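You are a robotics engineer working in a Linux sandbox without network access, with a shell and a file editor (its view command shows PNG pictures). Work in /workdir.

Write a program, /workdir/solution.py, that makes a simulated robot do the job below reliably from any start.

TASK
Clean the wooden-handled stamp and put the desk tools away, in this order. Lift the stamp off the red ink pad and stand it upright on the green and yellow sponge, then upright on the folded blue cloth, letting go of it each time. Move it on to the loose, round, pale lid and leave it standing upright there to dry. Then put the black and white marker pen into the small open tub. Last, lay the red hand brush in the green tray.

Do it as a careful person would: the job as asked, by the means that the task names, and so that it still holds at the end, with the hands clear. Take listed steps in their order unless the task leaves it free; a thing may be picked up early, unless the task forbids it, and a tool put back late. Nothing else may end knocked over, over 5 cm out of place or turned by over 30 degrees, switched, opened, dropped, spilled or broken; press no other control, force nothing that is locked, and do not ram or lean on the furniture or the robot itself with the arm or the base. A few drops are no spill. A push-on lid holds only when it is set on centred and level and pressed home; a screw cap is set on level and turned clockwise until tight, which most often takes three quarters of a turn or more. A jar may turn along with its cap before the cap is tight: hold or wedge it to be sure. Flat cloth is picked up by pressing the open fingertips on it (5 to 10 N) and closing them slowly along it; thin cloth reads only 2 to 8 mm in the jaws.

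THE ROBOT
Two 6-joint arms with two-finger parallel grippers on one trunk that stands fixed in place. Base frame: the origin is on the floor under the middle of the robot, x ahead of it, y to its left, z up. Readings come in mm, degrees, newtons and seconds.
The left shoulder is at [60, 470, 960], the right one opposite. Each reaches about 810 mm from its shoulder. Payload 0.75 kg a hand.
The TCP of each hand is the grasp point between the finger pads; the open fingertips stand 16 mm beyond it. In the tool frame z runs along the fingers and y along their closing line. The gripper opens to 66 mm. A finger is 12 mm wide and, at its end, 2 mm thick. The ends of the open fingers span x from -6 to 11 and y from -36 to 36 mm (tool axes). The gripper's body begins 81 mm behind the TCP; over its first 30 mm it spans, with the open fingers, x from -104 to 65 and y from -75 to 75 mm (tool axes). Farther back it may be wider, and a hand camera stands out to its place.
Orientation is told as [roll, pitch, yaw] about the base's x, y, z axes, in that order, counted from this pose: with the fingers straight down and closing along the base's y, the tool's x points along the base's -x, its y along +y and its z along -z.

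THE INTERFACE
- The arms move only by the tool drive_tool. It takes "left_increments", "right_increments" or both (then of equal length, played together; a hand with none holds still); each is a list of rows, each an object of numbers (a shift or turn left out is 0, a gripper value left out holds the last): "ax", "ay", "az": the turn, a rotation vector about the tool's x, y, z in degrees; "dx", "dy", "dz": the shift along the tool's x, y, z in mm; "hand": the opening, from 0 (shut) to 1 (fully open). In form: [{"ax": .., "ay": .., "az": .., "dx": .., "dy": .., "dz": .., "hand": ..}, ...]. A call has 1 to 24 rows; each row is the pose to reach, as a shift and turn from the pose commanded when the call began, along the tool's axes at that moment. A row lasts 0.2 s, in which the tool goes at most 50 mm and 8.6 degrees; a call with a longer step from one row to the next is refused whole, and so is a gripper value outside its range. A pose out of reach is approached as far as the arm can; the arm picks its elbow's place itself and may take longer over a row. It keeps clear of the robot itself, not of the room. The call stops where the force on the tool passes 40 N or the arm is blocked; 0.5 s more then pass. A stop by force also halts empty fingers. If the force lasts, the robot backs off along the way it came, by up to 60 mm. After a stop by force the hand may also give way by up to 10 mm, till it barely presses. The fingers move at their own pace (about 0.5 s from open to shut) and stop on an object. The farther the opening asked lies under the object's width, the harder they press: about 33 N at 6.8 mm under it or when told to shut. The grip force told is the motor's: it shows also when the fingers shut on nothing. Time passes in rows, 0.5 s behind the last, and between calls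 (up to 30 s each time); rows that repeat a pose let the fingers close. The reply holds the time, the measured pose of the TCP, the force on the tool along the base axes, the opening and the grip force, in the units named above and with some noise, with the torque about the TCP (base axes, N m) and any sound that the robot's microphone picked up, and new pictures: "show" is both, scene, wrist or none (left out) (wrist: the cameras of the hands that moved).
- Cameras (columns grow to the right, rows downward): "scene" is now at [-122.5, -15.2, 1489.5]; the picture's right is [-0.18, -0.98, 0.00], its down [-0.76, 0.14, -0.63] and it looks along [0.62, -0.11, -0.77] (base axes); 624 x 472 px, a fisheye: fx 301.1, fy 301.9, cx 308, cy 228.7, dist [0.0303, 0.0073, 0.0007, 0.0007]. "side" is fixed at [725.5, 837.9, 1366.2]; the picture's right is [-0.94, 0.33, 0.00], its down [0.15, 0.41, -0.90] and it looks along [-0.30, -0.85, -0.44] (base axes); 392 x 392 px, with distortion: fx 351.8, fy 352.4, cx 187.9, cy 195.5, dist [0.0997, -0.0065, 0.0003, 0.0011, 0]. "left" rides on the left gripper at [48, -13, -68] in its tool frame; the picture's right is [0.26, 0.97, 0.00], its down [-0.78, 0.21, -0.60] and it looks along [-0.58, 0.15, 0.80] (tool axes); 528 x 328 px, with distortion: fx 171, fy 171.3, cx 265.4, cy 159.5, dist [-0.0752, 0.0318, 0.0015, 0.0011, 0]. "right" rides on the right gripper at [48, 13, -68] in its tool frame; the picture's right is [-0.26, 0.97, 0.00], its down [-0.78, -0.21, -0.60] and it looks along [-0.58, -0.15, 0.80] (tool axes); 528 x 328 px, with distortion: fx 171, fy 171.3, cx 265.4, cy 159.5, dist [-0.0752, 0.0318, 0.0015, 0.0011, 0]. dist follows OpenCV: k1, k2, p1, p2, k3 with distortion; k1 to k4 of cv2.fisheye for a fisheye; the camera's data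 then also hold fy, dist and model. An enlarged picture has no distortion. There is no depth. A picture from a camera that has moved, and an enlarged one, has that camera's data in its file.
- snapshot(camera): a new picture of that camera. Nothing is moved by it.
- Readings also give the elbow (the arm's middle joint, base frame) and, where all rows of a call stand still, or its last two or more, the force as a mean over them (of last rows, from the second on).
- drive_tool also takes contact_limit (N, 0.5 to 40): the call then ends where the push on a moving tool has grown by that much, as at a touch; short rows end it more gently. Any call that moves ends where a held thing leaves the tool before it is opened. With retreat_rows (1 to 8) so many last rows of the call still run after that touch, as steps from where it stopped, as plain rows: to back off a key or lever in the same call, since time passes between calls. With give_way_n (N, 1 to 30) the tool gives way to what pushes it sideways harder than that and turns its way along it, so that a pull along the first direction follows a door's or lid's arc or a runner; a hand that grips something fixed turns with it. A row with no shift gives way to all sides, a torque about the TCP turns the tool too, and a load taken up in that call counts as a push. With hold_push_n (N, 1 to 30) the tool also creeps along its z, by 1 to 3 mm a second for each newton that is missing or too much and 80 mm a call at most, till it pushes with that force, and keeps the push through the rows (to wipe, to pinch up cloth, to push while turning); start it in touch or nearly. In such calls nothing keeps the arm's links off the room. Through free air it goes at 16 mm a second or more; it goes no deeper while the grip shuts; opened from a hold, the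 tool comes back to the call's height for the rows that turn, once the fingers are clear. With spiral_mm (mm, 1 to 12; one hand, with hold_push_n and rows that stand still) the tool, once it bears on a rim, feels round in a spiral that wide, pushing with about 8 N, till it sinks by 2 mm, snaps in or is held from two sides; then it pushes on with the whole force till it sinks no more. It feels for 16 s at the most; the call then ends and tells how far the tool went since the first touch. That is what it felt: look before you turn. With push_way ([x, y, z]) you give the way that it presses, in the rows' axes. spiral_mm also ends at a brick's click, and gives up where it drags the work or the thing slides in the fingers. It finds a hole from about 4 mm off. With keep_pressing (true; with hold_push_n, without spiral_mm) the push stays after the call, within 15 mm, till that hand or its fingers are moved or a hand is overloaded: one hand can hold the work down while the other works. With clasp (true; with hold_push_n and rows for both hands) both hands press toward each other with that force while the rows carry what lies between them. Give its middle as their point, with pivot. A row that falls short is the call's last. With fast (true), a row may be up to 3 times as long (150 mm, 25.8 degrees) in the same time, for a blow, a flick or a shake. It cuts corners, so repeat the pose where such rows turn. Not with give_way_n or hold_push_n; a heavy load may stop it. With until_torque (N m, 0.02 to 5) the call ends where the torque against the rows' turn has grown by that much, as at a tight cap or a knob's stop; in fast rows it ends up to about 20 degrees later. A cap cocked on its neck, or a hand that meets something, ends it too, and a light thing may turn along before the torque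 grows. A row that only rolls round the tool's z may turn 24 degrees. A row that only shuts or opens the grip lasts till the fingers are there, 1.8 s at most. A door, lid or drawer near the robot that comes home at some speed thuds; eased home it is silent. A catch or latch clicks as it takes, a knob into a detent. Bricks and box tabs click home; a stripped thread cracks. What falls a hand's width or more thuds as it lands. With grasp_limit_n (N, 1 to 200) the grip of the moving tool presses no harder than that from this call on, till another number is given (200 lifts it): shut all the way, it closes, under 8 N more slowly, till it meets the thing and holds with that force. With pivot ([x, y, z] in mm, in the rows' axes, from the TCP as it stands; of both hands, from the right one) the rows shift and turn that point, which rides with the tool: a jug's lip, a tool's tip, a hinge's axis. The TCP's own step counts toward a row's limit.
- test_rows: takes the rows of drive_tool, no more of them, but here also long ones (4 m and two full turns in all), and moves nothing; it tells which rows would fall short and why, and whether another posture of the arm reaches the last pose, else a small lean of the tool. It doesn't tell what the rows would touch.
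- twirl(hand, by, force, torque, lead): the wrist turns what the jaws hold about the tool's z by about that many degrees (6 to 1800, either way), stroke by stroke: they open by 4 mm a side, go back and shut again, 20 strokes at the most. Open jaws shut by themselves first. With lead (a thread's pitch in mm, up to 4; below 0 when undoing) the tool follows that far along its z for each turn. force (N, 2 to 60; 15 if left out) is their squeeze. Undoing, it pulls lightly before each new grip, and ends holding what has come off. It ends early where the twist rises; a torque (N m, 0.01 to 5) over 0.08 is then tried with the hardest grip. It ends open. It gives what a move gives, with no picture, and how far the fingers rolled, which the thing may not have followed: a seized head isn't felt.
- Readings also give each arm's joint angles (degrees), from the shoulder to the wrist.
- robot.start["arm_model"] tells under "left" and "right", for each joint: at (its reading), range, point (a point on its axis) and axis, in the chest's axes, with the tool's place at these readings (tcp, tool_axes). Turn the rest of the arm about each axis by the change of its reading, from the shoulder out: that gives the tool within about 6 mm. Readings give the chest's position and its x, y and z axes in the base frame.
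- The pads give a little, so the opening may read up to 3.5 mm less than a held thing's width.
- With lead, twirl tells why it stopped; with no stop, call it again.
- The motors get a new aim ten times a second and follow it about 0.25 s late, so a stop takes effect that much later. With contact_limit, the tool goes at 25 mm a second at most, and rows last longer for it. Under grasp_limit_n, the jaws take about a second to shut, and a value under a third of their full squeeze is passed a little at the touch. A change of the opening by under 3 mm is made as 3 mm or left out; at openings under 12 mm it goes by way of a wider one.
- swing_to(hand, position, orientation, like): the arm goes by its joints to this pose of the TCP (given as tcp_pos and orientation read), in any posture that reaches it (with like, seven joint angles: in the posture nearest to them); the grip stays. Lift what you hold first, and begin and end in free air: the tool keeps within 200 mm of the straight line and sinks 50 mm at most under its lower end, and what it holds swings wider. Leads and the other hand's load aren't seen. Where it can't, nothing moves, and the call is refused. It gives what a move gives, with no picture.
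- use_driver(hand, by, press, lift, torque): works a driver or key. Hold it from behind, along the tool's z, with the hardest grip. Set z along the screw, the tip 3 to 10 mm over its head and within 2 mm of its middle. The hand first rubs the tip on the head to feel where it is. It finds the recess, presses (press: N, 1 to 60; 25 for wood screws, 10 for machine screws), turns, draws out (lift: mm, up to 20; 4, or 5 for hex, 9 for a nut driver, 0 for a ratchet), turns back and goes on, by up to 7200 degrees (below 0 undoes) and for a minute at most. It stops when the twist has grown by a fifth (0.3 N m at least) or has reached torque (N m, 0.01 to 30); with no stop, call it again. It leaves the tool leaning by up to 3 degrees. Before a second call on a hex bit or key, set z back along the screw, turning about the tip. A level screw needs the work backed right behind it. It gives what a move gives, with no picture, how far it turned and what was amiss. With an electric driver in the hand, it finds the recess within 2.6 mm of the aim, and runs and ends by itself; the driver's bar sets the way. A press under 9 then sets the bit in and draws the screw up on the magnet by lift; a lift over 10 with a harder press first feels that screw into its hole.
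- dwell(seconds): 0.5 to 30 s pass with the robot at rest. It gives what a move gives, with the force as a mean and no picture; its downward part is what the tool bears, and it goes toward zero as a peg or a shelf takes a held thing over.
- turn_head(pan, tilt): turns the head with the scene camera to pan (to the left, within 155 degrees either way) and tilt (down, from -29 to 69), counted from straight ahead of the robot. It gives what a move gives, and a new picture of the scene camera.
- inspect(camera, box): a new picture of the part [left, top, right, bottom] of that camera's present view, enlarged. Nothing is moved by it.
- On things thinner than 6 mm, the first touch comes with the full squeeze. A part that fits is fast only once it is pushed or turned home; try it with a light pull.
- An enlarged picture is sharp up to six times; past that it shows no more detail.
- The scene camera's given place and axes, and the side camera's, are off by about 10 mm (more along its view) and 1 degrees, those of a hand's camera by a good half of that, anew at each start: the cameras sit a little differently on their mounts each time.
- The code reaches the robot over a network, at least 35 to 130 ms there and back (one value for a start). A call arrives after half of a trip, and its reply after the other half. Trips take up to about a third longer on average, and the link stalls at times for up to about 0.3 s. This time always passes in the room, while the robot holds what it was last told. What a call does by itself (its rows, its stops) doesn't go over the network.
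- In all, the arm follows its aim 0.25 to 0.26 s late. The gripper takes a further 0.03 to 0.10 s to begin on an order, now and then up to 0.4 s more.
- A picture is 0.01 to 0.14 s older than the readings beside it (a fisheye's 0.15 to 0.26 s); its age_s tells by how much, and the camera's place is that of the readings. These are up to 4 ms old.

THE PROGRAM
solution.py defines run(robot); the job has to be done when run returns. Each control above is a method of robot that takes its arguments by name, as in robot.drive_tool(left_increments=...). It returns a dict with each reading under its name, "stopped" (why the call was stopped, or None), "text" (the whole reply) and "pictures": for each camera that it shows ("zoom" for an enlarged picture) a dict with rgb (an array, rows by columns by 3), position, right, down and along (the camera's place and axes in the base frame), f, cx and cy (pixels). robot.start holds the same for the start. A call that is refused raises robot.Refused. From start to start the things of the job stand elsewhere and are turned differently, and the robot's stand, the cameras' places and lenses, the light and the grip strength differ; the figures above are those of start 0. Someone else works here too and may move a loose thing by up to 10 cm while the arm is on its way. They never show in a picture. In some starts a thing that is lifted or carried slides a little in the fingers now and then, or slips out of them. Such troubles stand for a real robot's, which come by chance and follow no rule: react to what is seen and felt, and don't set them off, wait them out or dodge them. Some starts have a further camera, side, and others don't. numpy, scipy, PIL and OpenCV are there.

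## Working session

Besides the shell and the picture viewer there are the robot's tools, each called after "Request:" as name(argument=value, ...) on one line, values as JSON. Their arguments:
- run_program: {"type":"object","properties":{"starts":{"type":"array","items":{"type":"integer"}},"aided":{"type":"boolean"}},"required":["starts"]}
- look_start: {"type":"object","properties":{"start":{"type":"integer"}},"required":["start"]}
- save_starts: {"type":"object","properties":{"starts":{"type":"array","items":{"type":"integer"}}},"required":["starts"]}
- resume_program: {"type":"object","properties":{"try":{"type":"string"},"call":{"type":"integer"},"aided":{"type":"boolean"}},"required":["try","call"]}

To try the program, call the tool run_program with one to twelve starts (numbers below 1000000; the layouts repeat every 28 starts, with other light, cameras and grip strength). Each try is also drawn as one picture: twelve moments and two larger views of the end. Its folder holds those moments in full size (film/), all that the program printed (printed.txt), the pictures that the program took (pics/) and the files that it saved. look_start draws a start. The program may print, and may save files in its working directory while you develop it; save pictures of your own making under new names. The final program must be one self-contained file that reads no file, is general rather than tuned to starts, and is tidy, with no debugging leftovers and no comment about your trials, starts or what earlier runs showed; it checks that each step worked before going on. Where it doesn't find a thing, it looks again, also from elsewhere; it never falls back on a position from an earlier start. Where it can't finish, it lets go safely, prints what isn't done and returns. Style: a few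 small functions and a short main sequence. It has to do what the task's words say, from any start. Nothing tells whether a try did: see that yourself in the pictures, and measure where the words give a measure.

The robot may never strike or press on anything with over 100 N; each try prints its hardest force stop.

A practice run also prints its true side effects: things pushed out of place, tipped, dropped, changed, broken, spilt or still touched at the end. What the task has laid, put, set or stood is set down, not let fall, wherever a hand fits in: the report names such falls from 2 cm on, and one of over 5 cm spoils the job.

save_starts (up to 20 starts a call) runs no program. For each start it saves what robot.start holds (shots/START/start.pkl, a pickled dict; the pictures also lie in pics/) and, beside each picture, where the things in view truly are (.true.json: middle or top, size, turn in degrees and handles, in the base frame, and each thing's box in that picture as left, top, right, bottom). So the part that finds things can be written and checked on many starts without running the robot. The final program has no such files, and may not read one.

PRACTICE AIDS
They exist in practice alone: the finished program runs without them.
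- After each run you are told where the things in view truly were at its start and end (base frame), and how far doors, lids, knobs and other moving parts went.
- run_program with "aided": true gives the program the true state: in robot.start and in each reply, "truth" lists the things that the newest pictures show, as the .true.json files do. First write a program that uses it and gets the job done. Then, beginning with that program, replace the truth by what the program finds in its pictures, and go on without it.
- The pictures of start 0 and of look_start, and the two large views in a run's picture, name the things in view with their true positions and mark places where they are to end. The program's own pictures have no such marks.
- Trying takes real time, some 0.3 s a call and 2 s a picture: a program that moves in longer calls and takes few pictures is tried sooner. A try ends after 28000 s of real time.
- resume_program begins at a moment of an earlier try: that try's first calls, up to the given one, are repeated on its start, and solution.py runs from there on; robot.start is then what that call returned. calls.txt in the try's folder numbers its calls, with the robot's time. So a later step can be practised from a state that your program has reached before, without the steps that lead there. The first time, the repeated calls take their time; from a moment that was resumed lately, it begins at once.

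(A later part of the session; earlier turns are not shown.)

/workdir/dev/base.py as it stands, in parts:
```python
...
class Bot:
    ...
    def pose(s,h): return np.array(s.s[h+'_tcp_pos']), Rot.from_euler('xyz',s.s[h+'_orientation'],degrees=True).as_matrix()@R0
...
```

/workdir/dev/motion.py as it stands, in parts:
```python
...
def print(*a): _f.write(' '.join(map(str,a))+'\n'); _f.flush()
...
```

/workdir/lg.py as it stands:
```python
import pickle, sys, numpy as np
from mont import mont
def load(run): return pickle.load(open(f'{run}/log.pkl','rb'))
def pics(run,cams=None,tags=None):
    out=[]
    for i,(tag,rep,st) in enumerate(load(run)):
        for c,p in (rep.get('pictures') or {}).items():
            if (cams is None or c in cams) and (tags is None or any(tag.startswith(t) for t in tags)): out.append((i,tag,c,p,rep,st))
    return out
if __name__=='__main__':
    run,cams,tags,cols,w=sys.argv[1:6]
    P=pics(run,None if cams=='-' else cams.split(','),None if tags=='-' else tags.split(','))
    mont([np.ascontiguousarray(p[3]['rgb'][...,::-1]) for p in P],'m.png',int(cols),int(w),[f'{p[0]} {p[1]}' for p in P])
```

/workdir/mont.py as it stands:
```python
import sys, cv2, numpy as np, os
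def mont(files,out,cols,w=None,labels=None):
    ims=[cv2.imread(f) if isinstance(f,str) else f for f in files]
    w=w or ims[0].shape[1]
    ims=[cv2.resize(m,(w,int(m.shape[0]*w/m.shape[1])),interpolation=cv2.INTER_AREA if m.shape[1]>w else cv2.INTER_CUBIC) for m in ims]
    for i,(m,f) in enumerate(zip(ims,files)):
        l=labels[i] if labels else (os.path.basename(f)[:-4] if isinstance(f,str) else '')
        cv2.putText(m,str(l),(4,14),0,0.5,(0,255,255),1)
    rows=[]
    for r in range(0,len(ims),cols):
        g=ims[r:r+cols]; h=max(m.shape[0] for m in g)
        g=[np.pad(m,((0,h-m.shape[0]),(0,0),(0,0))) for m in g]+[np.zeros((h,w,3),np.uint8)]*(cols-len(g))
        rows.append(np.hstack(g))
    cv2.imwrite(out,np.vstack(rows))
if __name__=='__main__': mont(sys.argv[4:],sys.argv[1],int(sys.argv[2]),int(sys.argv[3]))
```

View /workdir/m.png

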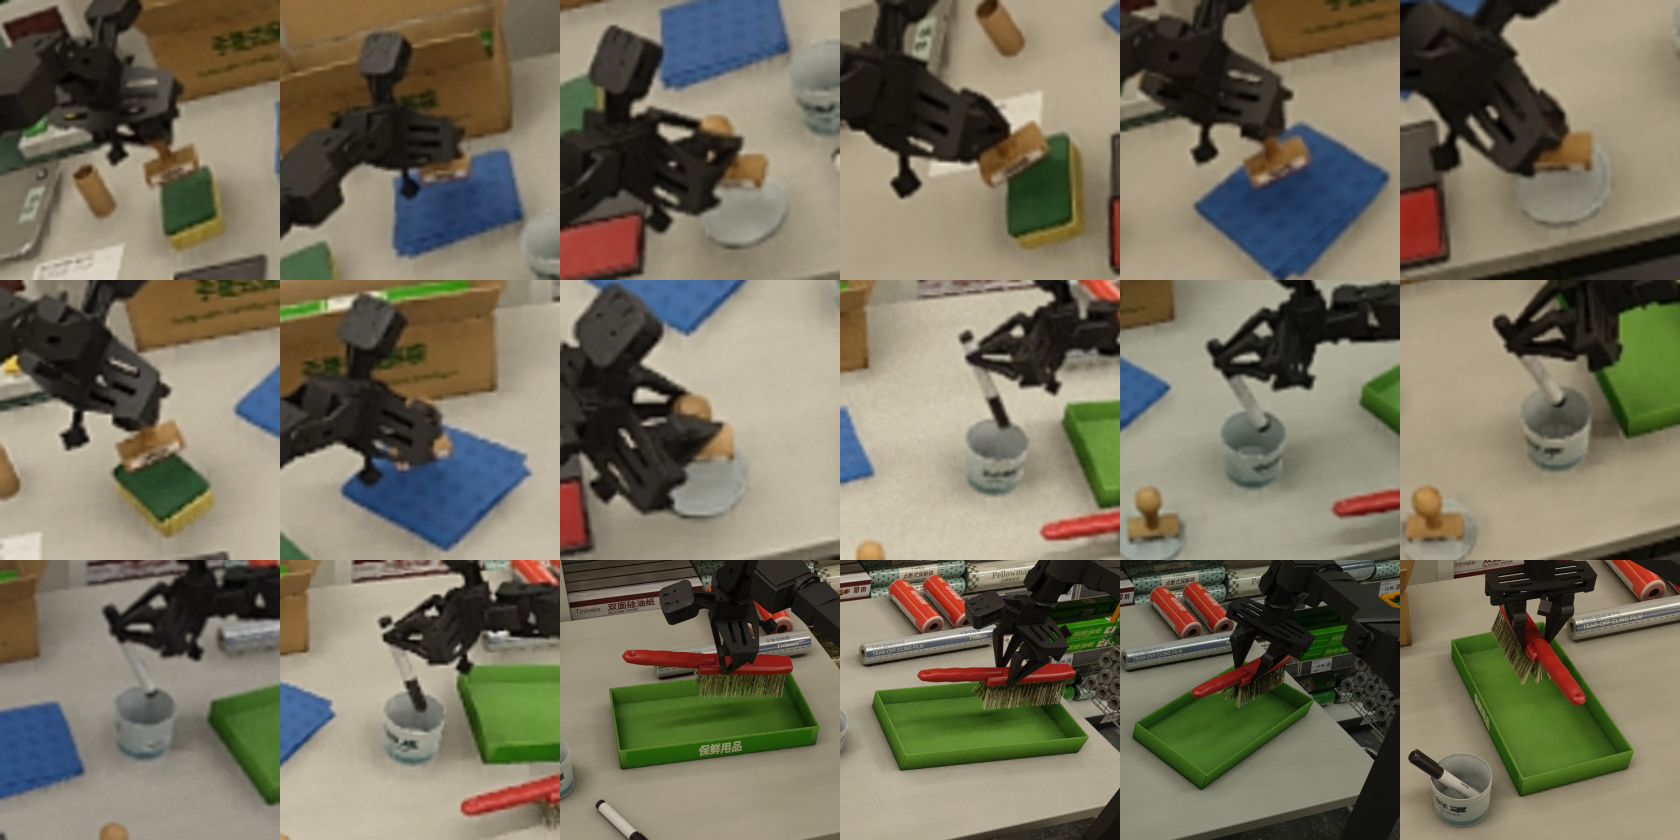

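```bash
cd /workdir; cat > dev/head.py <<'E'
from collections import namedtuple

import cv2
import numpy as np
from scipy.optimize import least_squares
from scipy.spatial.transform import Rotation

TABLE = 860.0
UP = np.array([0.0, 0.0, 1.0])
DOWN = np.diag([-1.0, 1.0, -1.0])  # tool axes with the fingers straight down
Pose = namedtuple("Pose", "p R")


def turn(x=0.0, y=0.0, z=0.0):
    return Rotation.from_rotvec([x, y, z], degrees=True).as_matrix()


def bearing(v):
    return np.degrees(np.arctan2(v[1], v[0]))
E
cat > dev/vis0.py <<'E'


def lathe(*profile):
    """Points of a round part about z, from (height, radius) pairs."""
    a = np.linspace(0, 2 * np.pi, 24, endpoint=False)
    return np.vstack([np.c_[r * np.cos(a), r * np.sin(a), np.full(24, z)] for z, r in profile])


def slab(length, width, low, high, corner=0.0):
    """Points of a box with rounded upright edges."""
    ring = lathe((low, 1), (high, 1))
    ring[:, :2] = ring[:, :2] * corner + np.sign(ring[:, :2] + 1e-9) * [length / 2 - corner, width / 2 - corner]
    return ring


def bar(*sections):
    """Points of a part along x, from (x, half width, low, high) sections with blunted corners."""
    return np.array([(x, s * w * k, z) for x, w, lo, hi in sections for s in (-1, 1)
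                     for k, z in ((0.7, lo), (1, lo + 3), (1, hi - 3), (0.7, hi))])


def rod(*profile):
    """Points of a round part lying along x, from (x, radius) pairs."""
    return lathe(*profile)[:, ::-1] + [0, 0, 9]


def colours(rgb):
    """Masks of the things' colours, judged against the colour of the desk top."""
    log = np.log(cv2.GaussianBlur(rgb.astype(np.float32), (0, 0), 0.9) + 4)
    tone = np.dstack([log[..., 0] - log[..., 1], log[..., 2] - log[..., 1], log[..., 1]])
    grey = tone[(abs(tone[..., 0] - 0.05) < 0.17) & (abs(tone[..., 1] + 0.15) < 0.25)]
    desk = np.median(grey[grey[:, 2] > np.percentile(grey[:, 2], 92) - 0.45], axis=0)
    r, b, light = np.moveaxis(tone - desk, 2, 0)
    dark = (light < -1.1) & (abs(r) < 0.3)
    return {"wood": (r > 0.1) & (r < 0.62) & (b < -0.22) & (b > -0.35 - 2.6 * r) & ~dark,
            "red": (r > 0.45) & (b > -0.45),
            "moss": (r < -0.22) & (b < 0.1) & (b > 1.2 * r - 0.1) & ~dark,
            "green": (r < -0.18) & (b < 1.2 * r - 0.1),
            "blue": (r < -0.25) & (b > 0.28),
            "pale": (b - r > 0.065) & (b < 0.28) & (b > -0.08) & (r < 0) & (light > -0.9),
            "dark": dark}


class View:
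    """An undistorted picture with its camera and colour masks."""

    def __init__(self, picture, shift=0.0):
        f, along = picture["f"], picture["along"]
        self.eye, self.f = picture["position"] + shift, f
        self.K = np.array([f * picture["right"] + picture["cx"] * along,
                           f * picture["down"] + picture["cy"] * along, along])
        self.masks = colours(picture["rgb"])
        self.rgb = picture["rgb"]

    def project(self, points):
        h = (points - self.eye) @ self.K.T
        return (h[..., :2] + np.maximum(5 - h[..., 2:], 0) * self.K[:2] @ self.K[2]) / np.maximum(h[..., 2:], 5) if False else h[..., :2] / np.maximum(h[..., 2:], 5)

    def outlines(self, parts, pose):
        return [cv2.convexHull(self.project(part @ pose.R.T + pose.p).astype(np.float32))[:, 0] for part in parts]
E
cat > dev/tools.py <<'E'
import sys; sys.path.insert(0,'/workdir'); sys.path.insert(0,'/workdir/dev')
import numpy as np, cv2
from base import project as dproject
from lg import pics, load
from mont import mont
def pinhole(p,box=None,size=None):
    """imitate inspect from a raw picture"""
    if 'model' not in p: return p
    H,W=p['rgb'].shape[:2]; size=size or W
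    box=box or [100,0,428,328]
    K=np.array([[p['f'],0,p['cx']],[0,p['fy'],p['cy']],[0,0,1]])
    c=np.array([[box[0],(box[1]+box[3])/2],[box[2],(box[1]+box[3])/2],[(box[0]+box[2])/2,box[1]],[(box[0]+box[2])/2,box[3]]],float)[:,None]
    n=(cv2.fisheye.undistortPoints(c,K,p['dist']) if p['model']=='fisheye' else cv2.undistortPoints(c,K,p['dist']))[:,0]
    lo,hi=n.min(0),n.max(0); f=size/(hi-lo).max(); cx,cy=size/2-f*(lo+hi)/2
    u,v=np.meshgrid(np.arange(size),np.arange(size))
    P=p['position']+1000*(((u-cx)/f)[...,None]*p['right']+((v-cy)/f)[...,None]*p['down']+p['along'])
    m=dproject(p,P.reshape(-1,3)).reshape(size,size,2).astype(np.float32)
    return dict(rgb=cv2.remap(p['rgb'],m[...,0],m[...,1],cv2.INTER_LINEAR,borderMode=cv2.BORDER_REPLICATE),position=p['position'],right=p['right'],down=p['down'],along=p['along'],f=f,cx=cx,cy=cy)
COL=dict(wood=(255,160,0),red=(255,0,0),moss=(0,110,60),green=(60,255,0),blue=(0,60,255),pale=(0,255,255),dark=(90,0,90),white=(255,255,255))
def paint(v):
    im=(v.rgb*0.6).astype(np.uint8)
    for k,m in v.masks.items():
        if k in COL: im[m]=COL[k]
    return np.ascontiguousarray(im[...,::-1])
E
cat > dev/t_col.py <<'E'
from tools import *
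import pickle
exec(open('/workdir/dev/head.py').read()+open('/workdir/dev/vis0.py').read())
ims=[]
for i in (1,2,4,5,7,13,14,17,22,24,29,31):
    p=pickle.load(open(f'/workdir/shots/{i}/start.pkl','rb'))['pictures']['scene']
    u,v=dproject(p,[400,-120,870])[0]
    ims.append(paint(View(pinhole(p,[u-170,v-170,u+170,v+170])))[150:470])
for r,tags in ((0,['stamp30','hover']),(13,['stamp30','hover']),(5,['stamp30','hover'])):
    for q in pics(f'/workdir/runs/007_start{r}',['left'],tags)[2:]: ims.append(paint(View(pinhole(q[3])))[:340])
mont(ims,'/workdir/m.png',4,470,['']*len(ims))
E
cd dev; python3 t_col.py
```

```text
(no output)
```

View /workdir/m.png

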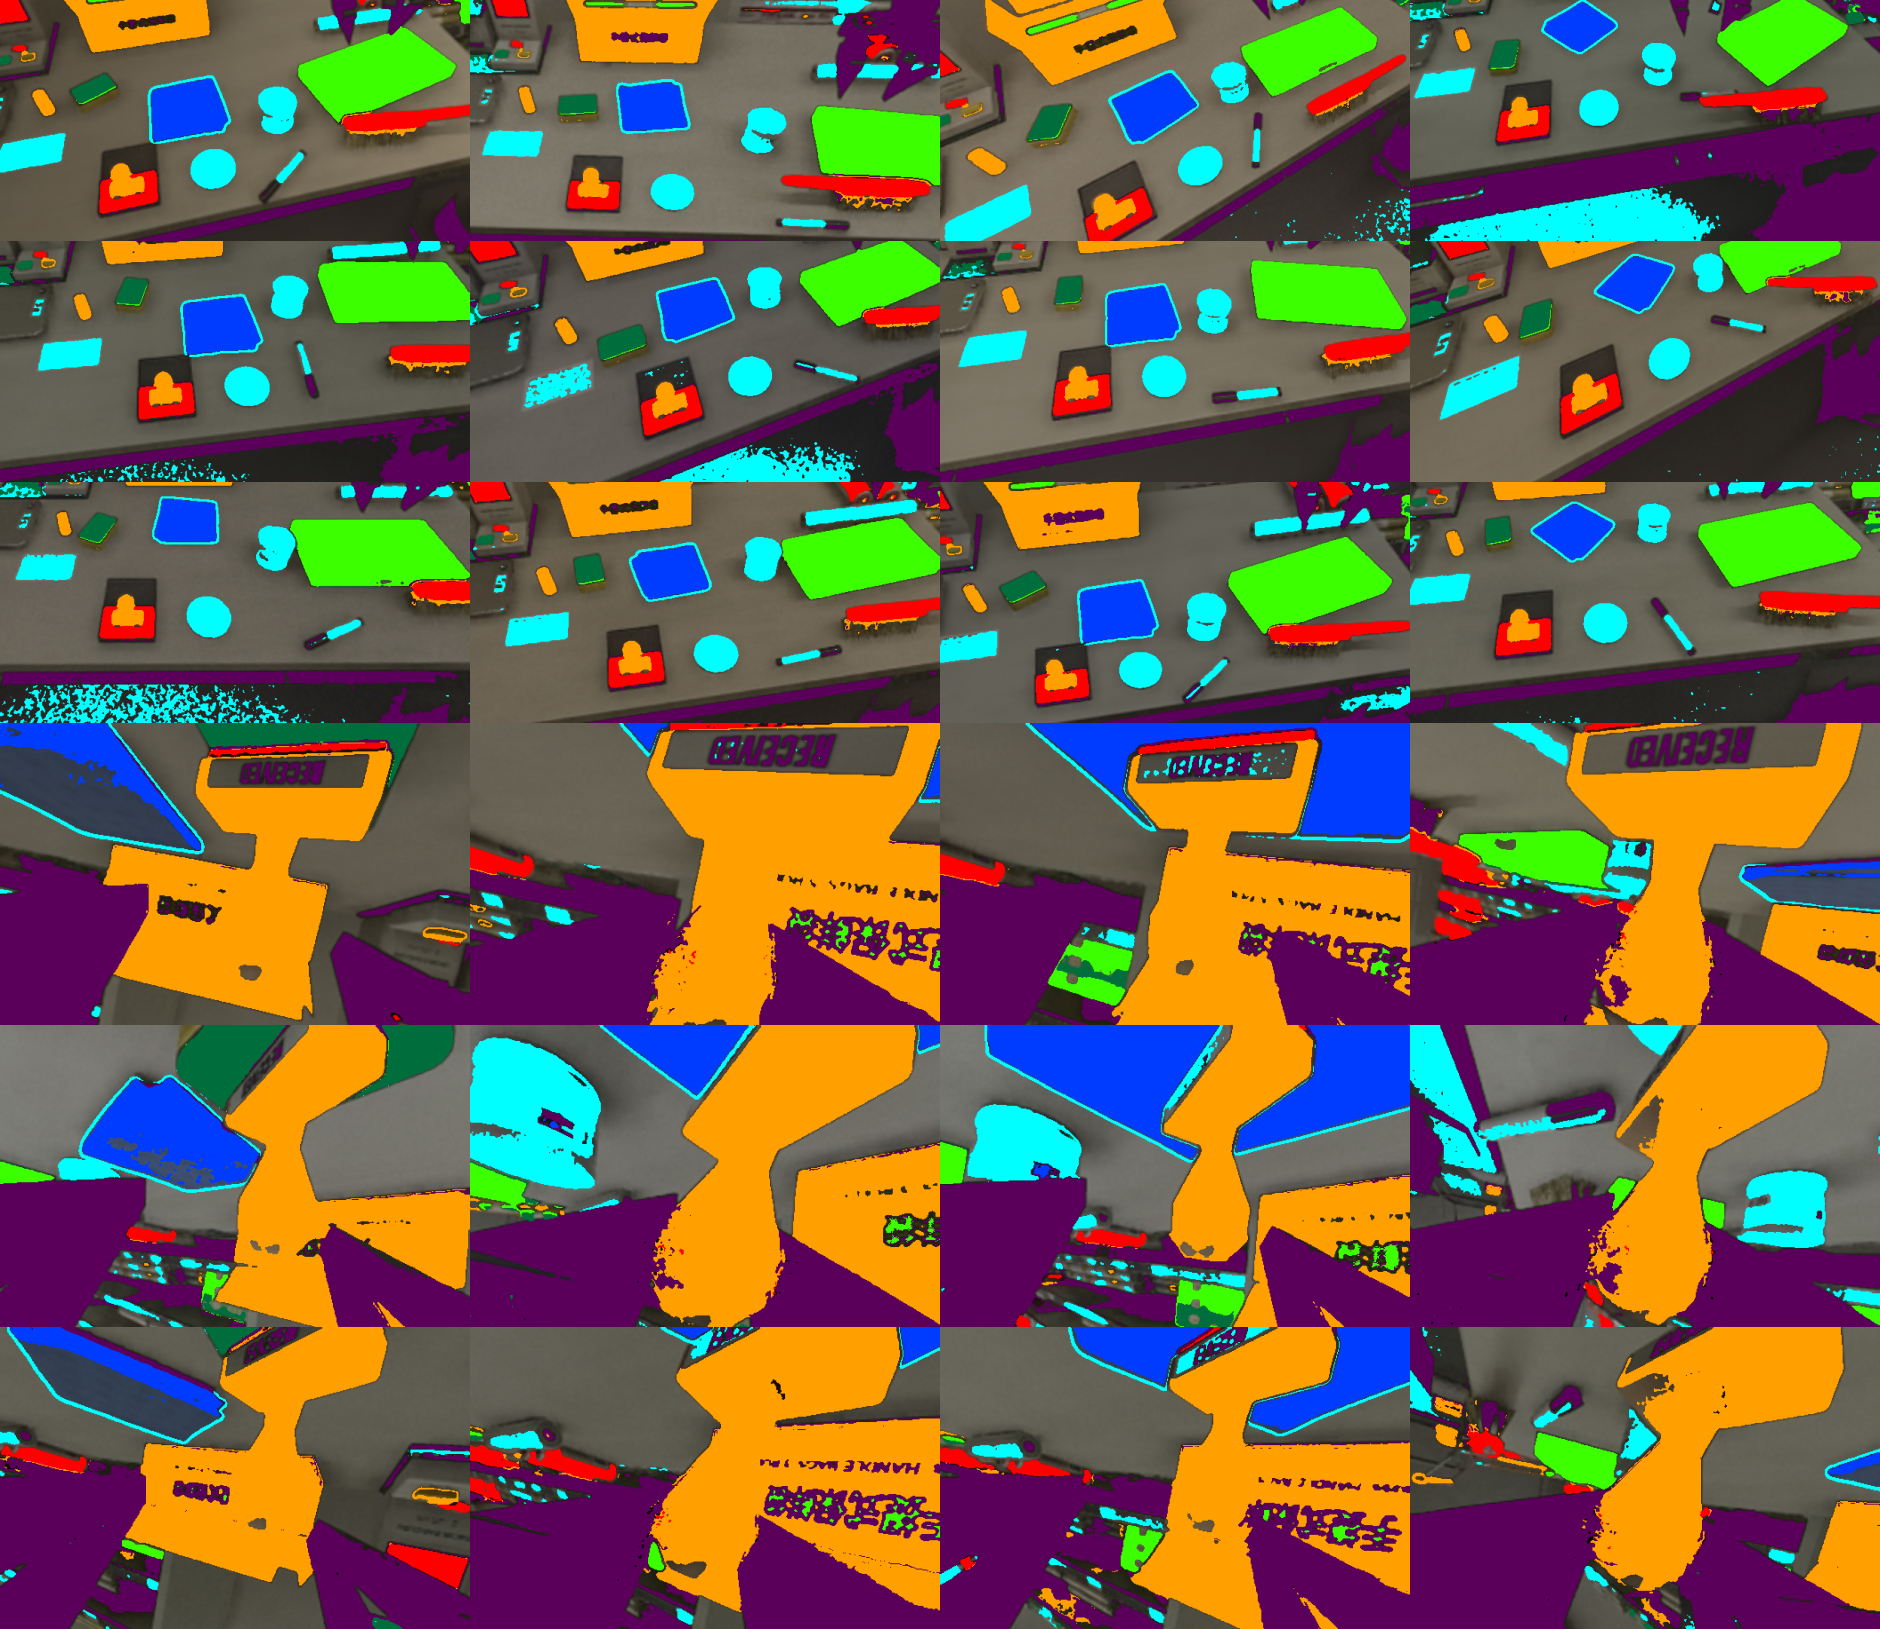

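```bash
cd /workdir; cat > dev/vis.py <<'E'


def lathe(*profile):
    """Points of a round upright part, from (height, radius) pairs."""
    a = np.radians(np.arange(7.5, 360, 15))
    return np.vstack([np.c_[r * np.cos(a), r * np.sin(a), np.full(len(a), z)] for z, r in profile])


def slab(length, width, low, high, corner=1.0):
    """Points of a box with rounded upright edges."""
    ring = lathe((low, corner), (high, corner))
    return ring + np.sign(ring) * [length / 2 - corner, width / 2 - corner, 0]


def bar(*sections):
    """Points of a part along x, from (x, half width, low, high) sections with blunt corners."""
    return np.array([(x, side * w * k, z) for x, w, low, high in sections for side in (-1, 1)
                     for k, z in ((0.7, low), (1, low + 3), (1, high - 3), (0.7, high))])


def rod(*profile):
    """Points of a round part that lies along x, from (x, radius) pairs."""
    return lathe(*profile)[:, ::-1] + [0, 0, 9]


# Each thing as convex parts with their colours (mm, origin under its middle), and what may hide it.
Shape = namedtuple("Shape", "parts hidden_by")
SHAPES = {
    "stamp": Shape([("wood", slab(62, 32, 4, 18, 3)), ("wood", lathe((16, 10), (29, 7))), ("wood", lathe((27, 7), (42, 10))),
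                    ("wood", lathe((38, 8.5), (54, 14), (61, 15), (70, 13), (78, 7.5)))], ["dark"]),
    "sponge": Shape([("moss", slab(91, 61, 25, 32, 9))], ["dark", "wood"]),
    "cloth": Shape([("blue", slab(152, 152, 0, 18, 5))], ["dark", "wood"]),
    "lid": Shape([("pale", lathe((0, 45), (9, 45)))], ["dark", "wood"]),
    "tub": Shape([("pale", lathe((0, 37), (67, 41)))], ["dark", "red"]),
    "pen": Shape([("dark", rod((19, 9.3), (66, 9))), ("pale", rod((-60, 8.7), (19, 8.7))), ("dark", rod((-67, 8.3), (-60, 8.5)))], ["red"]),
    "brush": Shape([("red", bar((-132, 14, 50, 68), (-60, 18, 50, 68), (20, 16, 50, 68))),
                    ("red", bar((0, 11, 57, 72), (130, 12, 62, 78), (142, 6, 64, 77)))], ["dark"]),
    "tray": Shape([("green", slab(331, 171, 0, 40))], ["dark", "red", "wood"]),
}


def colours(rgb):
    """Masks of the things' colours, judged against the colour of the desk top."""
    log = np.log(cv2.GaussianBlur(rgb.astype(np.float32), (0, 0), 0.9) + 4)
    tone = np.dstack([log[..., 0] - log[..., 1], log[..., 2] - log[..., 1], log[..., 1]])
    grey = tone[(abs(tone[..., 0] - 0.05) < 0.17) & (abs(tone[..., 1] + 0.15) < 0.25)]
    desk = np.median(grey[grey[:, 2] > np.percentile(grey[:, 2], 92) - 0.45], axis=0)
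    r, b, light = np.moveaxis(tone - desk, 2, 0)
    dark = (light < -1.0) & (abs(r) < 0.3) & (b > -0.4)
    masks = {"wood": (r > 0.1) & (r < 0.62) & (b < -0.22) & (b > -0.35 - 2.6 * r) & ~dark,
             "red": (r > 0.45) & (b > -0.45),
             "moss": (r < -0.22) & (b < 0.1) & (b > 1.2 * r - 0.1) & ~dark,
             "green": (r < -0.18) & (b < 1.2 * r - 0.1),
             "blue": (r < -0.22) & (b > 0.22),
             "pale": (b - r > 0.055) & (b < 0.28) & (b > -0.08) & (r < 0.01) & ~dark,
             "dark": dark}
    return {name: cv2.morphologyEx(m.astype(np.uint8), cv2.MORPH_OPEN, np.ones((3, 3))) for name, m in masks.items()}


def grown(mask, pixels):
    return cv2.dilate(mask, np.ones((2 * int(pixels) + 1,) * 2, np.uint8))


def outside(points, hulls):
    """Signed distance of picture points from a union of convex outlines."""
    distances = []
    for hull in hulls:
        edge = np.roll(hull, -1, axis=0) - hull
        normal = edge[:, ::-1] * [1, -1] / (np.linalg.norm(edge, axis=1)[:, None] + 1e-9)
        distances.append((points @ normal.T - (hull * normal).sum(1)).max(1))
    return np.min(distances, axis=0)


class View:
    """An undistorted picture with its camera and its colour masks."""

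    def __init__(self, picture, shift=0.0):
        f, along = picture["f"], picture["along"]
        self.eye, self.f = picture["position"] + shift, f
        self.K = np.array([f * picture["right"] + picture["cx"] * along, f * picture["down"] + picture["cy"] * along, along])
        self.masks = colours(picture["rgb"])
        self.size = picture["rgb"].shape[:2]
        self.rgb = picture["rgb"]  #DBG

    def project(self, points):
        h = (points - self.eye) @ self.K.T
        return h[..., :2] / np.maximum(h[..., 2:], 5)

    def depth(self, point):
        return max((point - self.eye) @ self.K[2], 40)

    def rays(self, pixels):
        return np.c_[pixels, np.ones(len(pixels))] @ np.linalg.inv(self.K).T

    def on_level(self, pixels, z):
        """Where the rays through these pixels meet a height."""
        rays = self.rays(pixels)
        return self.eye + rays * (z - self.eye[2]) / np.minimum(rays[:, 2:], -0.02)

    def hulls(self, shape, pose):
        return [cv2.convexHull(self.project(points @ pose.R.T + pose.p).astype(np.float32))[:, 0] for _, points in shape.parts]

    def drawn(self, hulls):
        image = np.zeros(self.size, np.uint8)
        for hull in hulls:
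            cv2.fillConvexPoly(image, np.round(np.clip(hull, -2e4, 2e4) * 8).astype(np.int32), 1, shift=3)
        return image

    def union(self, names):
        return np.any([self.masks[name] for name in names], axis=0).astype(np.uint8)

    def evidence(self, shape):
        """The pixels in a shape's colours, the pixels that tell nothing, and the free edge points."""
        mask = cv2.morphologyEx(self.union([colour for colour, _ in shape.parts]), cv2.MORPH_CLOSE, np.ones((5, 5)))
        blind = grown(self.union(shape.hidden_by), 3) if shape.hidden_by else np.zeros_like(mask)
        blind[:2] = blind[-2:] = blind[:, :2] = blind[:, -2:] = 1
        edge = (mask != cv2.erode(mask, np.ones((3, 3)))) & (blind == 0)
        return mask, blind, np.argwhere(edge)[:, ::-1].astype(float)


def slide_to_match(view, shape, pose, reach):
    """Shift a guessed pose across the picture, by up to reach mm, to where its silhouette fits best."""
    scale = view.f / view.depth(pose.p)
    blind = view.evidence(shape)[1]
    small = lambda image: cv2.resize(image.astype(np.float32), None, fx=0.5, fy=0.5, interpolation=cv2.INTER_AREA)
    hulls, pad = view.hulls(shape, pose), int(min(reach * scale, 300) / 2) + 1
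    ring = grown(view.drawn(hulls), 2 + 3 * scale) - view.drawn(hulls)
    score = 0
    for colour in {colour for colour, _ in shape.parts}:
        part = view.drawn([hull for hull, (c, _) in zip(hulls, shape.parts) if c == colour])
        template = part / (part.sum() + 1) - 0.7 * ring / (ring.sum() + 1)
        image = np.pad(small(np.maximum(view.masks[colour], 0.3 * blind)), pad)
        score = score + cv2.matchTemplate(image, small(template), cv2.TM_CCORR)
    shift = 2 * (np.array(cv2.minMaxLoc(score)[3]) - pad)
    middle = np.vstack([points for _, points in shape.parts]).mean(0) @ pose.R.T + pose.p
    return middle, view.project(middle)[None] + shift


def fit(view, shape, pose, leeway, about=None):
    """Fit a shape's outline to the colour edges; returns the pose and a score from 0 to 1.

    leeway is how far the pose may be off: mm along and degrees about the base axes."""
    mask, blind, edge = view.evidence(shape)
    about = pose.p if about is None else about
    leeway, pixel = np.array(leeway, float), view.depth(about) / view.f

    def moved(x):
        rotation = turn(*x[3:] * leeway[3:])
        return Pose(about + x[:3] * leeway[:3] + rotation @ (pose.p - about), rotation @ pose.R)

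    def residuals(x, points, slack):
        d = outside(points, view.hulls(shape, moved(x))) / slack
        return np.r_[np.sign(d) * np.sqrt(np.log1p(d * d) * 60 / len(points)), x]

    x = np.zeros(6)
    for slack in np.array([5, 2, 0.7]) / pixel + 0.5:
        points = edge[abs(outside(edge, view.hulls(shape, moved(x)))) < 3 * slack]
        if len(points) < 20:
            return pose, 0.0
        points = points[::len(points) // 250 + 1]
        x = least_squares(lambda v: residuals(v - 1, points, slack), x + 1, diff_step=2e-3, ftol=1e-3, max_nfev=20).x - 1
    return moved(x), agreement(view, shape, moved(x), 1.5 + 1.5 / pixel)


def agreement(view, shape, pose, slack):
    """How well a pose explains the picture: its parts have their colours and its outline has edges."""
    mask, blind, edge = view.evidence(shape)
    hulls = view.hulls(shape, pose)
    whole = view.drawn(hulls)
    outline = (whole != cv2.erode(whole, np.ones((3, 3)))) & (blind == 0)
    length = cv2.arcLength(cv2.convexHull(np.vstack(hulls)), True)
    if outline.sum() < 20:
        return 0.0
    marks = np.zeros_like(mask)
    marks[edge[:, 1].astype(int), edge[:, 0].astype(int)] = 1
    filled = []
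    for colour in {colour for colour, _ in shape.parts}:
        part = view.drawn([hull for hull, (c, _) in zip(hulls, shape.parts) if c == colour]) > blind
        filled.append(view.masks[colour][part].mean() if part.any() else 0.5)
    return np.mean(filled) * grown(marks, slack)[outline].mean() * min(1, 2 * outline.sum() / length)
E
cat >> dev/tools.py <<'E'
NAMES={'stamp':'rubber stamp','sponge':'sponge','cloth':'folded cleaning cloth','lid':'lid','tub':'small bowl cover tub','pen':'marker pen','brush':'hand brush','tray':'display tray'}
def true_pose(T,n,ns):
    t=T[NAMES[n]]; c=np.array(t.get('centre',t.get('top')),float)
    if n=='sponge': q=np.array(t['corners']); e=[q[1]-q[0],q[2]-q[1]]; yaw=ns['bearing'](max(e,key=lambda v:np.hypot(*v[:2])))
    else: yaw=t['yaw']
    if n=='brush': yaw+=180
    z=t['foot_top_z'][0] if n in('stamp','brush') else 860
    return ns['Pose'](np.array([c[0],c[1],z]),ns['turn'](z=yaw))
def overlay(v,items,up=1):
    im=np.ascontiguousarray(v.rgb[...,::-1]); im=cv2.resize(im,None,fx=up,fy=up,interpolation=cv2.INTER_CUBIC)
    for shape,pose,col in items:
        for h in v.hulls(shape,pose): cv2.polylines(im,[np.round(np.clip((h+.5)*up-.5,-2e4,2e4)*8).astype(np.int32)],True,col,1,cv2.LINE_AA,3)
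    return im
E
cat > dev/t_fit.py <<'E'
from tools import *
import time
exec(open('/workdir/dev/head.py').read()+open('/workdir/dev/vis.py').read())
ims=[]
for r in (2,6):
  L=load(f'/workdir/runs/007_start{r}'); T={}
  for tag,rep,st in L:
    for t in rep.get('truth',[]): T[t['name']]=t if 'centre' in t or t['name'] not in T else T[t['name']]
    if tag.startswith('survey:'):
        n=[k for k,v in NAMES.items() if v==tag[7:]][0]; v=View(rep['pictures']['zoom']); sh=SHAPES[n]; best=None; t0=time.time()
        for flip in ((0,180) if n=='pen' else (0,)):
            P=true_pose(T,n,globals()); P=Pose(P.p,P.R@turn(z=flip))
            mid,px=slide_to_match(v,sh,P,50); Q=Pose(P.p+v.on_level(px,mid[2])[0]-mid,P.R)
            Q,s=fit(v,sh,Q,[20,20,.01,.01,.01,10])
            if best is None or s>best[1]: best=(Q,s,flip)
        Q,s,flip=best
        print(r,n,np.round(Q.p-P.p,1),round(bearing(Q.R[:,0])-bearing(P.R[:,0])+180*(n=='pen')*(flip==0),1),flip,round(s,2),round(time.time()-t0,2))
        im=overlay(v,[(sh,Q,(0,255,0))],2); u=(v.project(Q.p+[0,0,30])*2).astype(int); w=420 if n=='brush' else 260
        if n in('stamp','pen','brush','sponge'): ims.append(im[max(0,u[1]-w*2//3):u[1]+w*2//3,max(0,u[0]-w):u[0]+w])
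mont(ims,'/workdir/m.png',4,480,['']*len(ims))
E
cd dev; python3 t_fit.py
```

```text
2 stamp [ -5.8 -12.7  -0. ] 2.9 0 0.58 0.04
2 sponge [-13.8 -20.9  -0. ] -2.1 0 0.96 0.02
2 lid [ -7.4 -12.4  -0. ] 0.5 0 0.49 0.02
2 pen [-19.2  -5.1   0. ] -1.8 0 0.64 0.08
2 tub [-20.5 -12.8  -0. ] 1.3 0 0.6 0.02
2 brush [-26.8  -2.7  -0. ] -2.4 0 0.71 0.02
6 stamp [ 7.2 -4.1  0. ] -6.4 0 0.62 0.04
6 sponge [ 5.5 -3.5  0. ] 1.0 0 0.98 0.02
6 lid [11.8 -3.3 -0. ] -1.6 0 0.94 0.02
6 pen [10.5 -3.7 -0. ] 360.5 0 0.78 0.08
6 tub [14.4 -3.7 -0. ] -5.7 0 0.9 0.02
6 brush [11.4 -6.   0. ] 0.6 0 0.89 0.03
```

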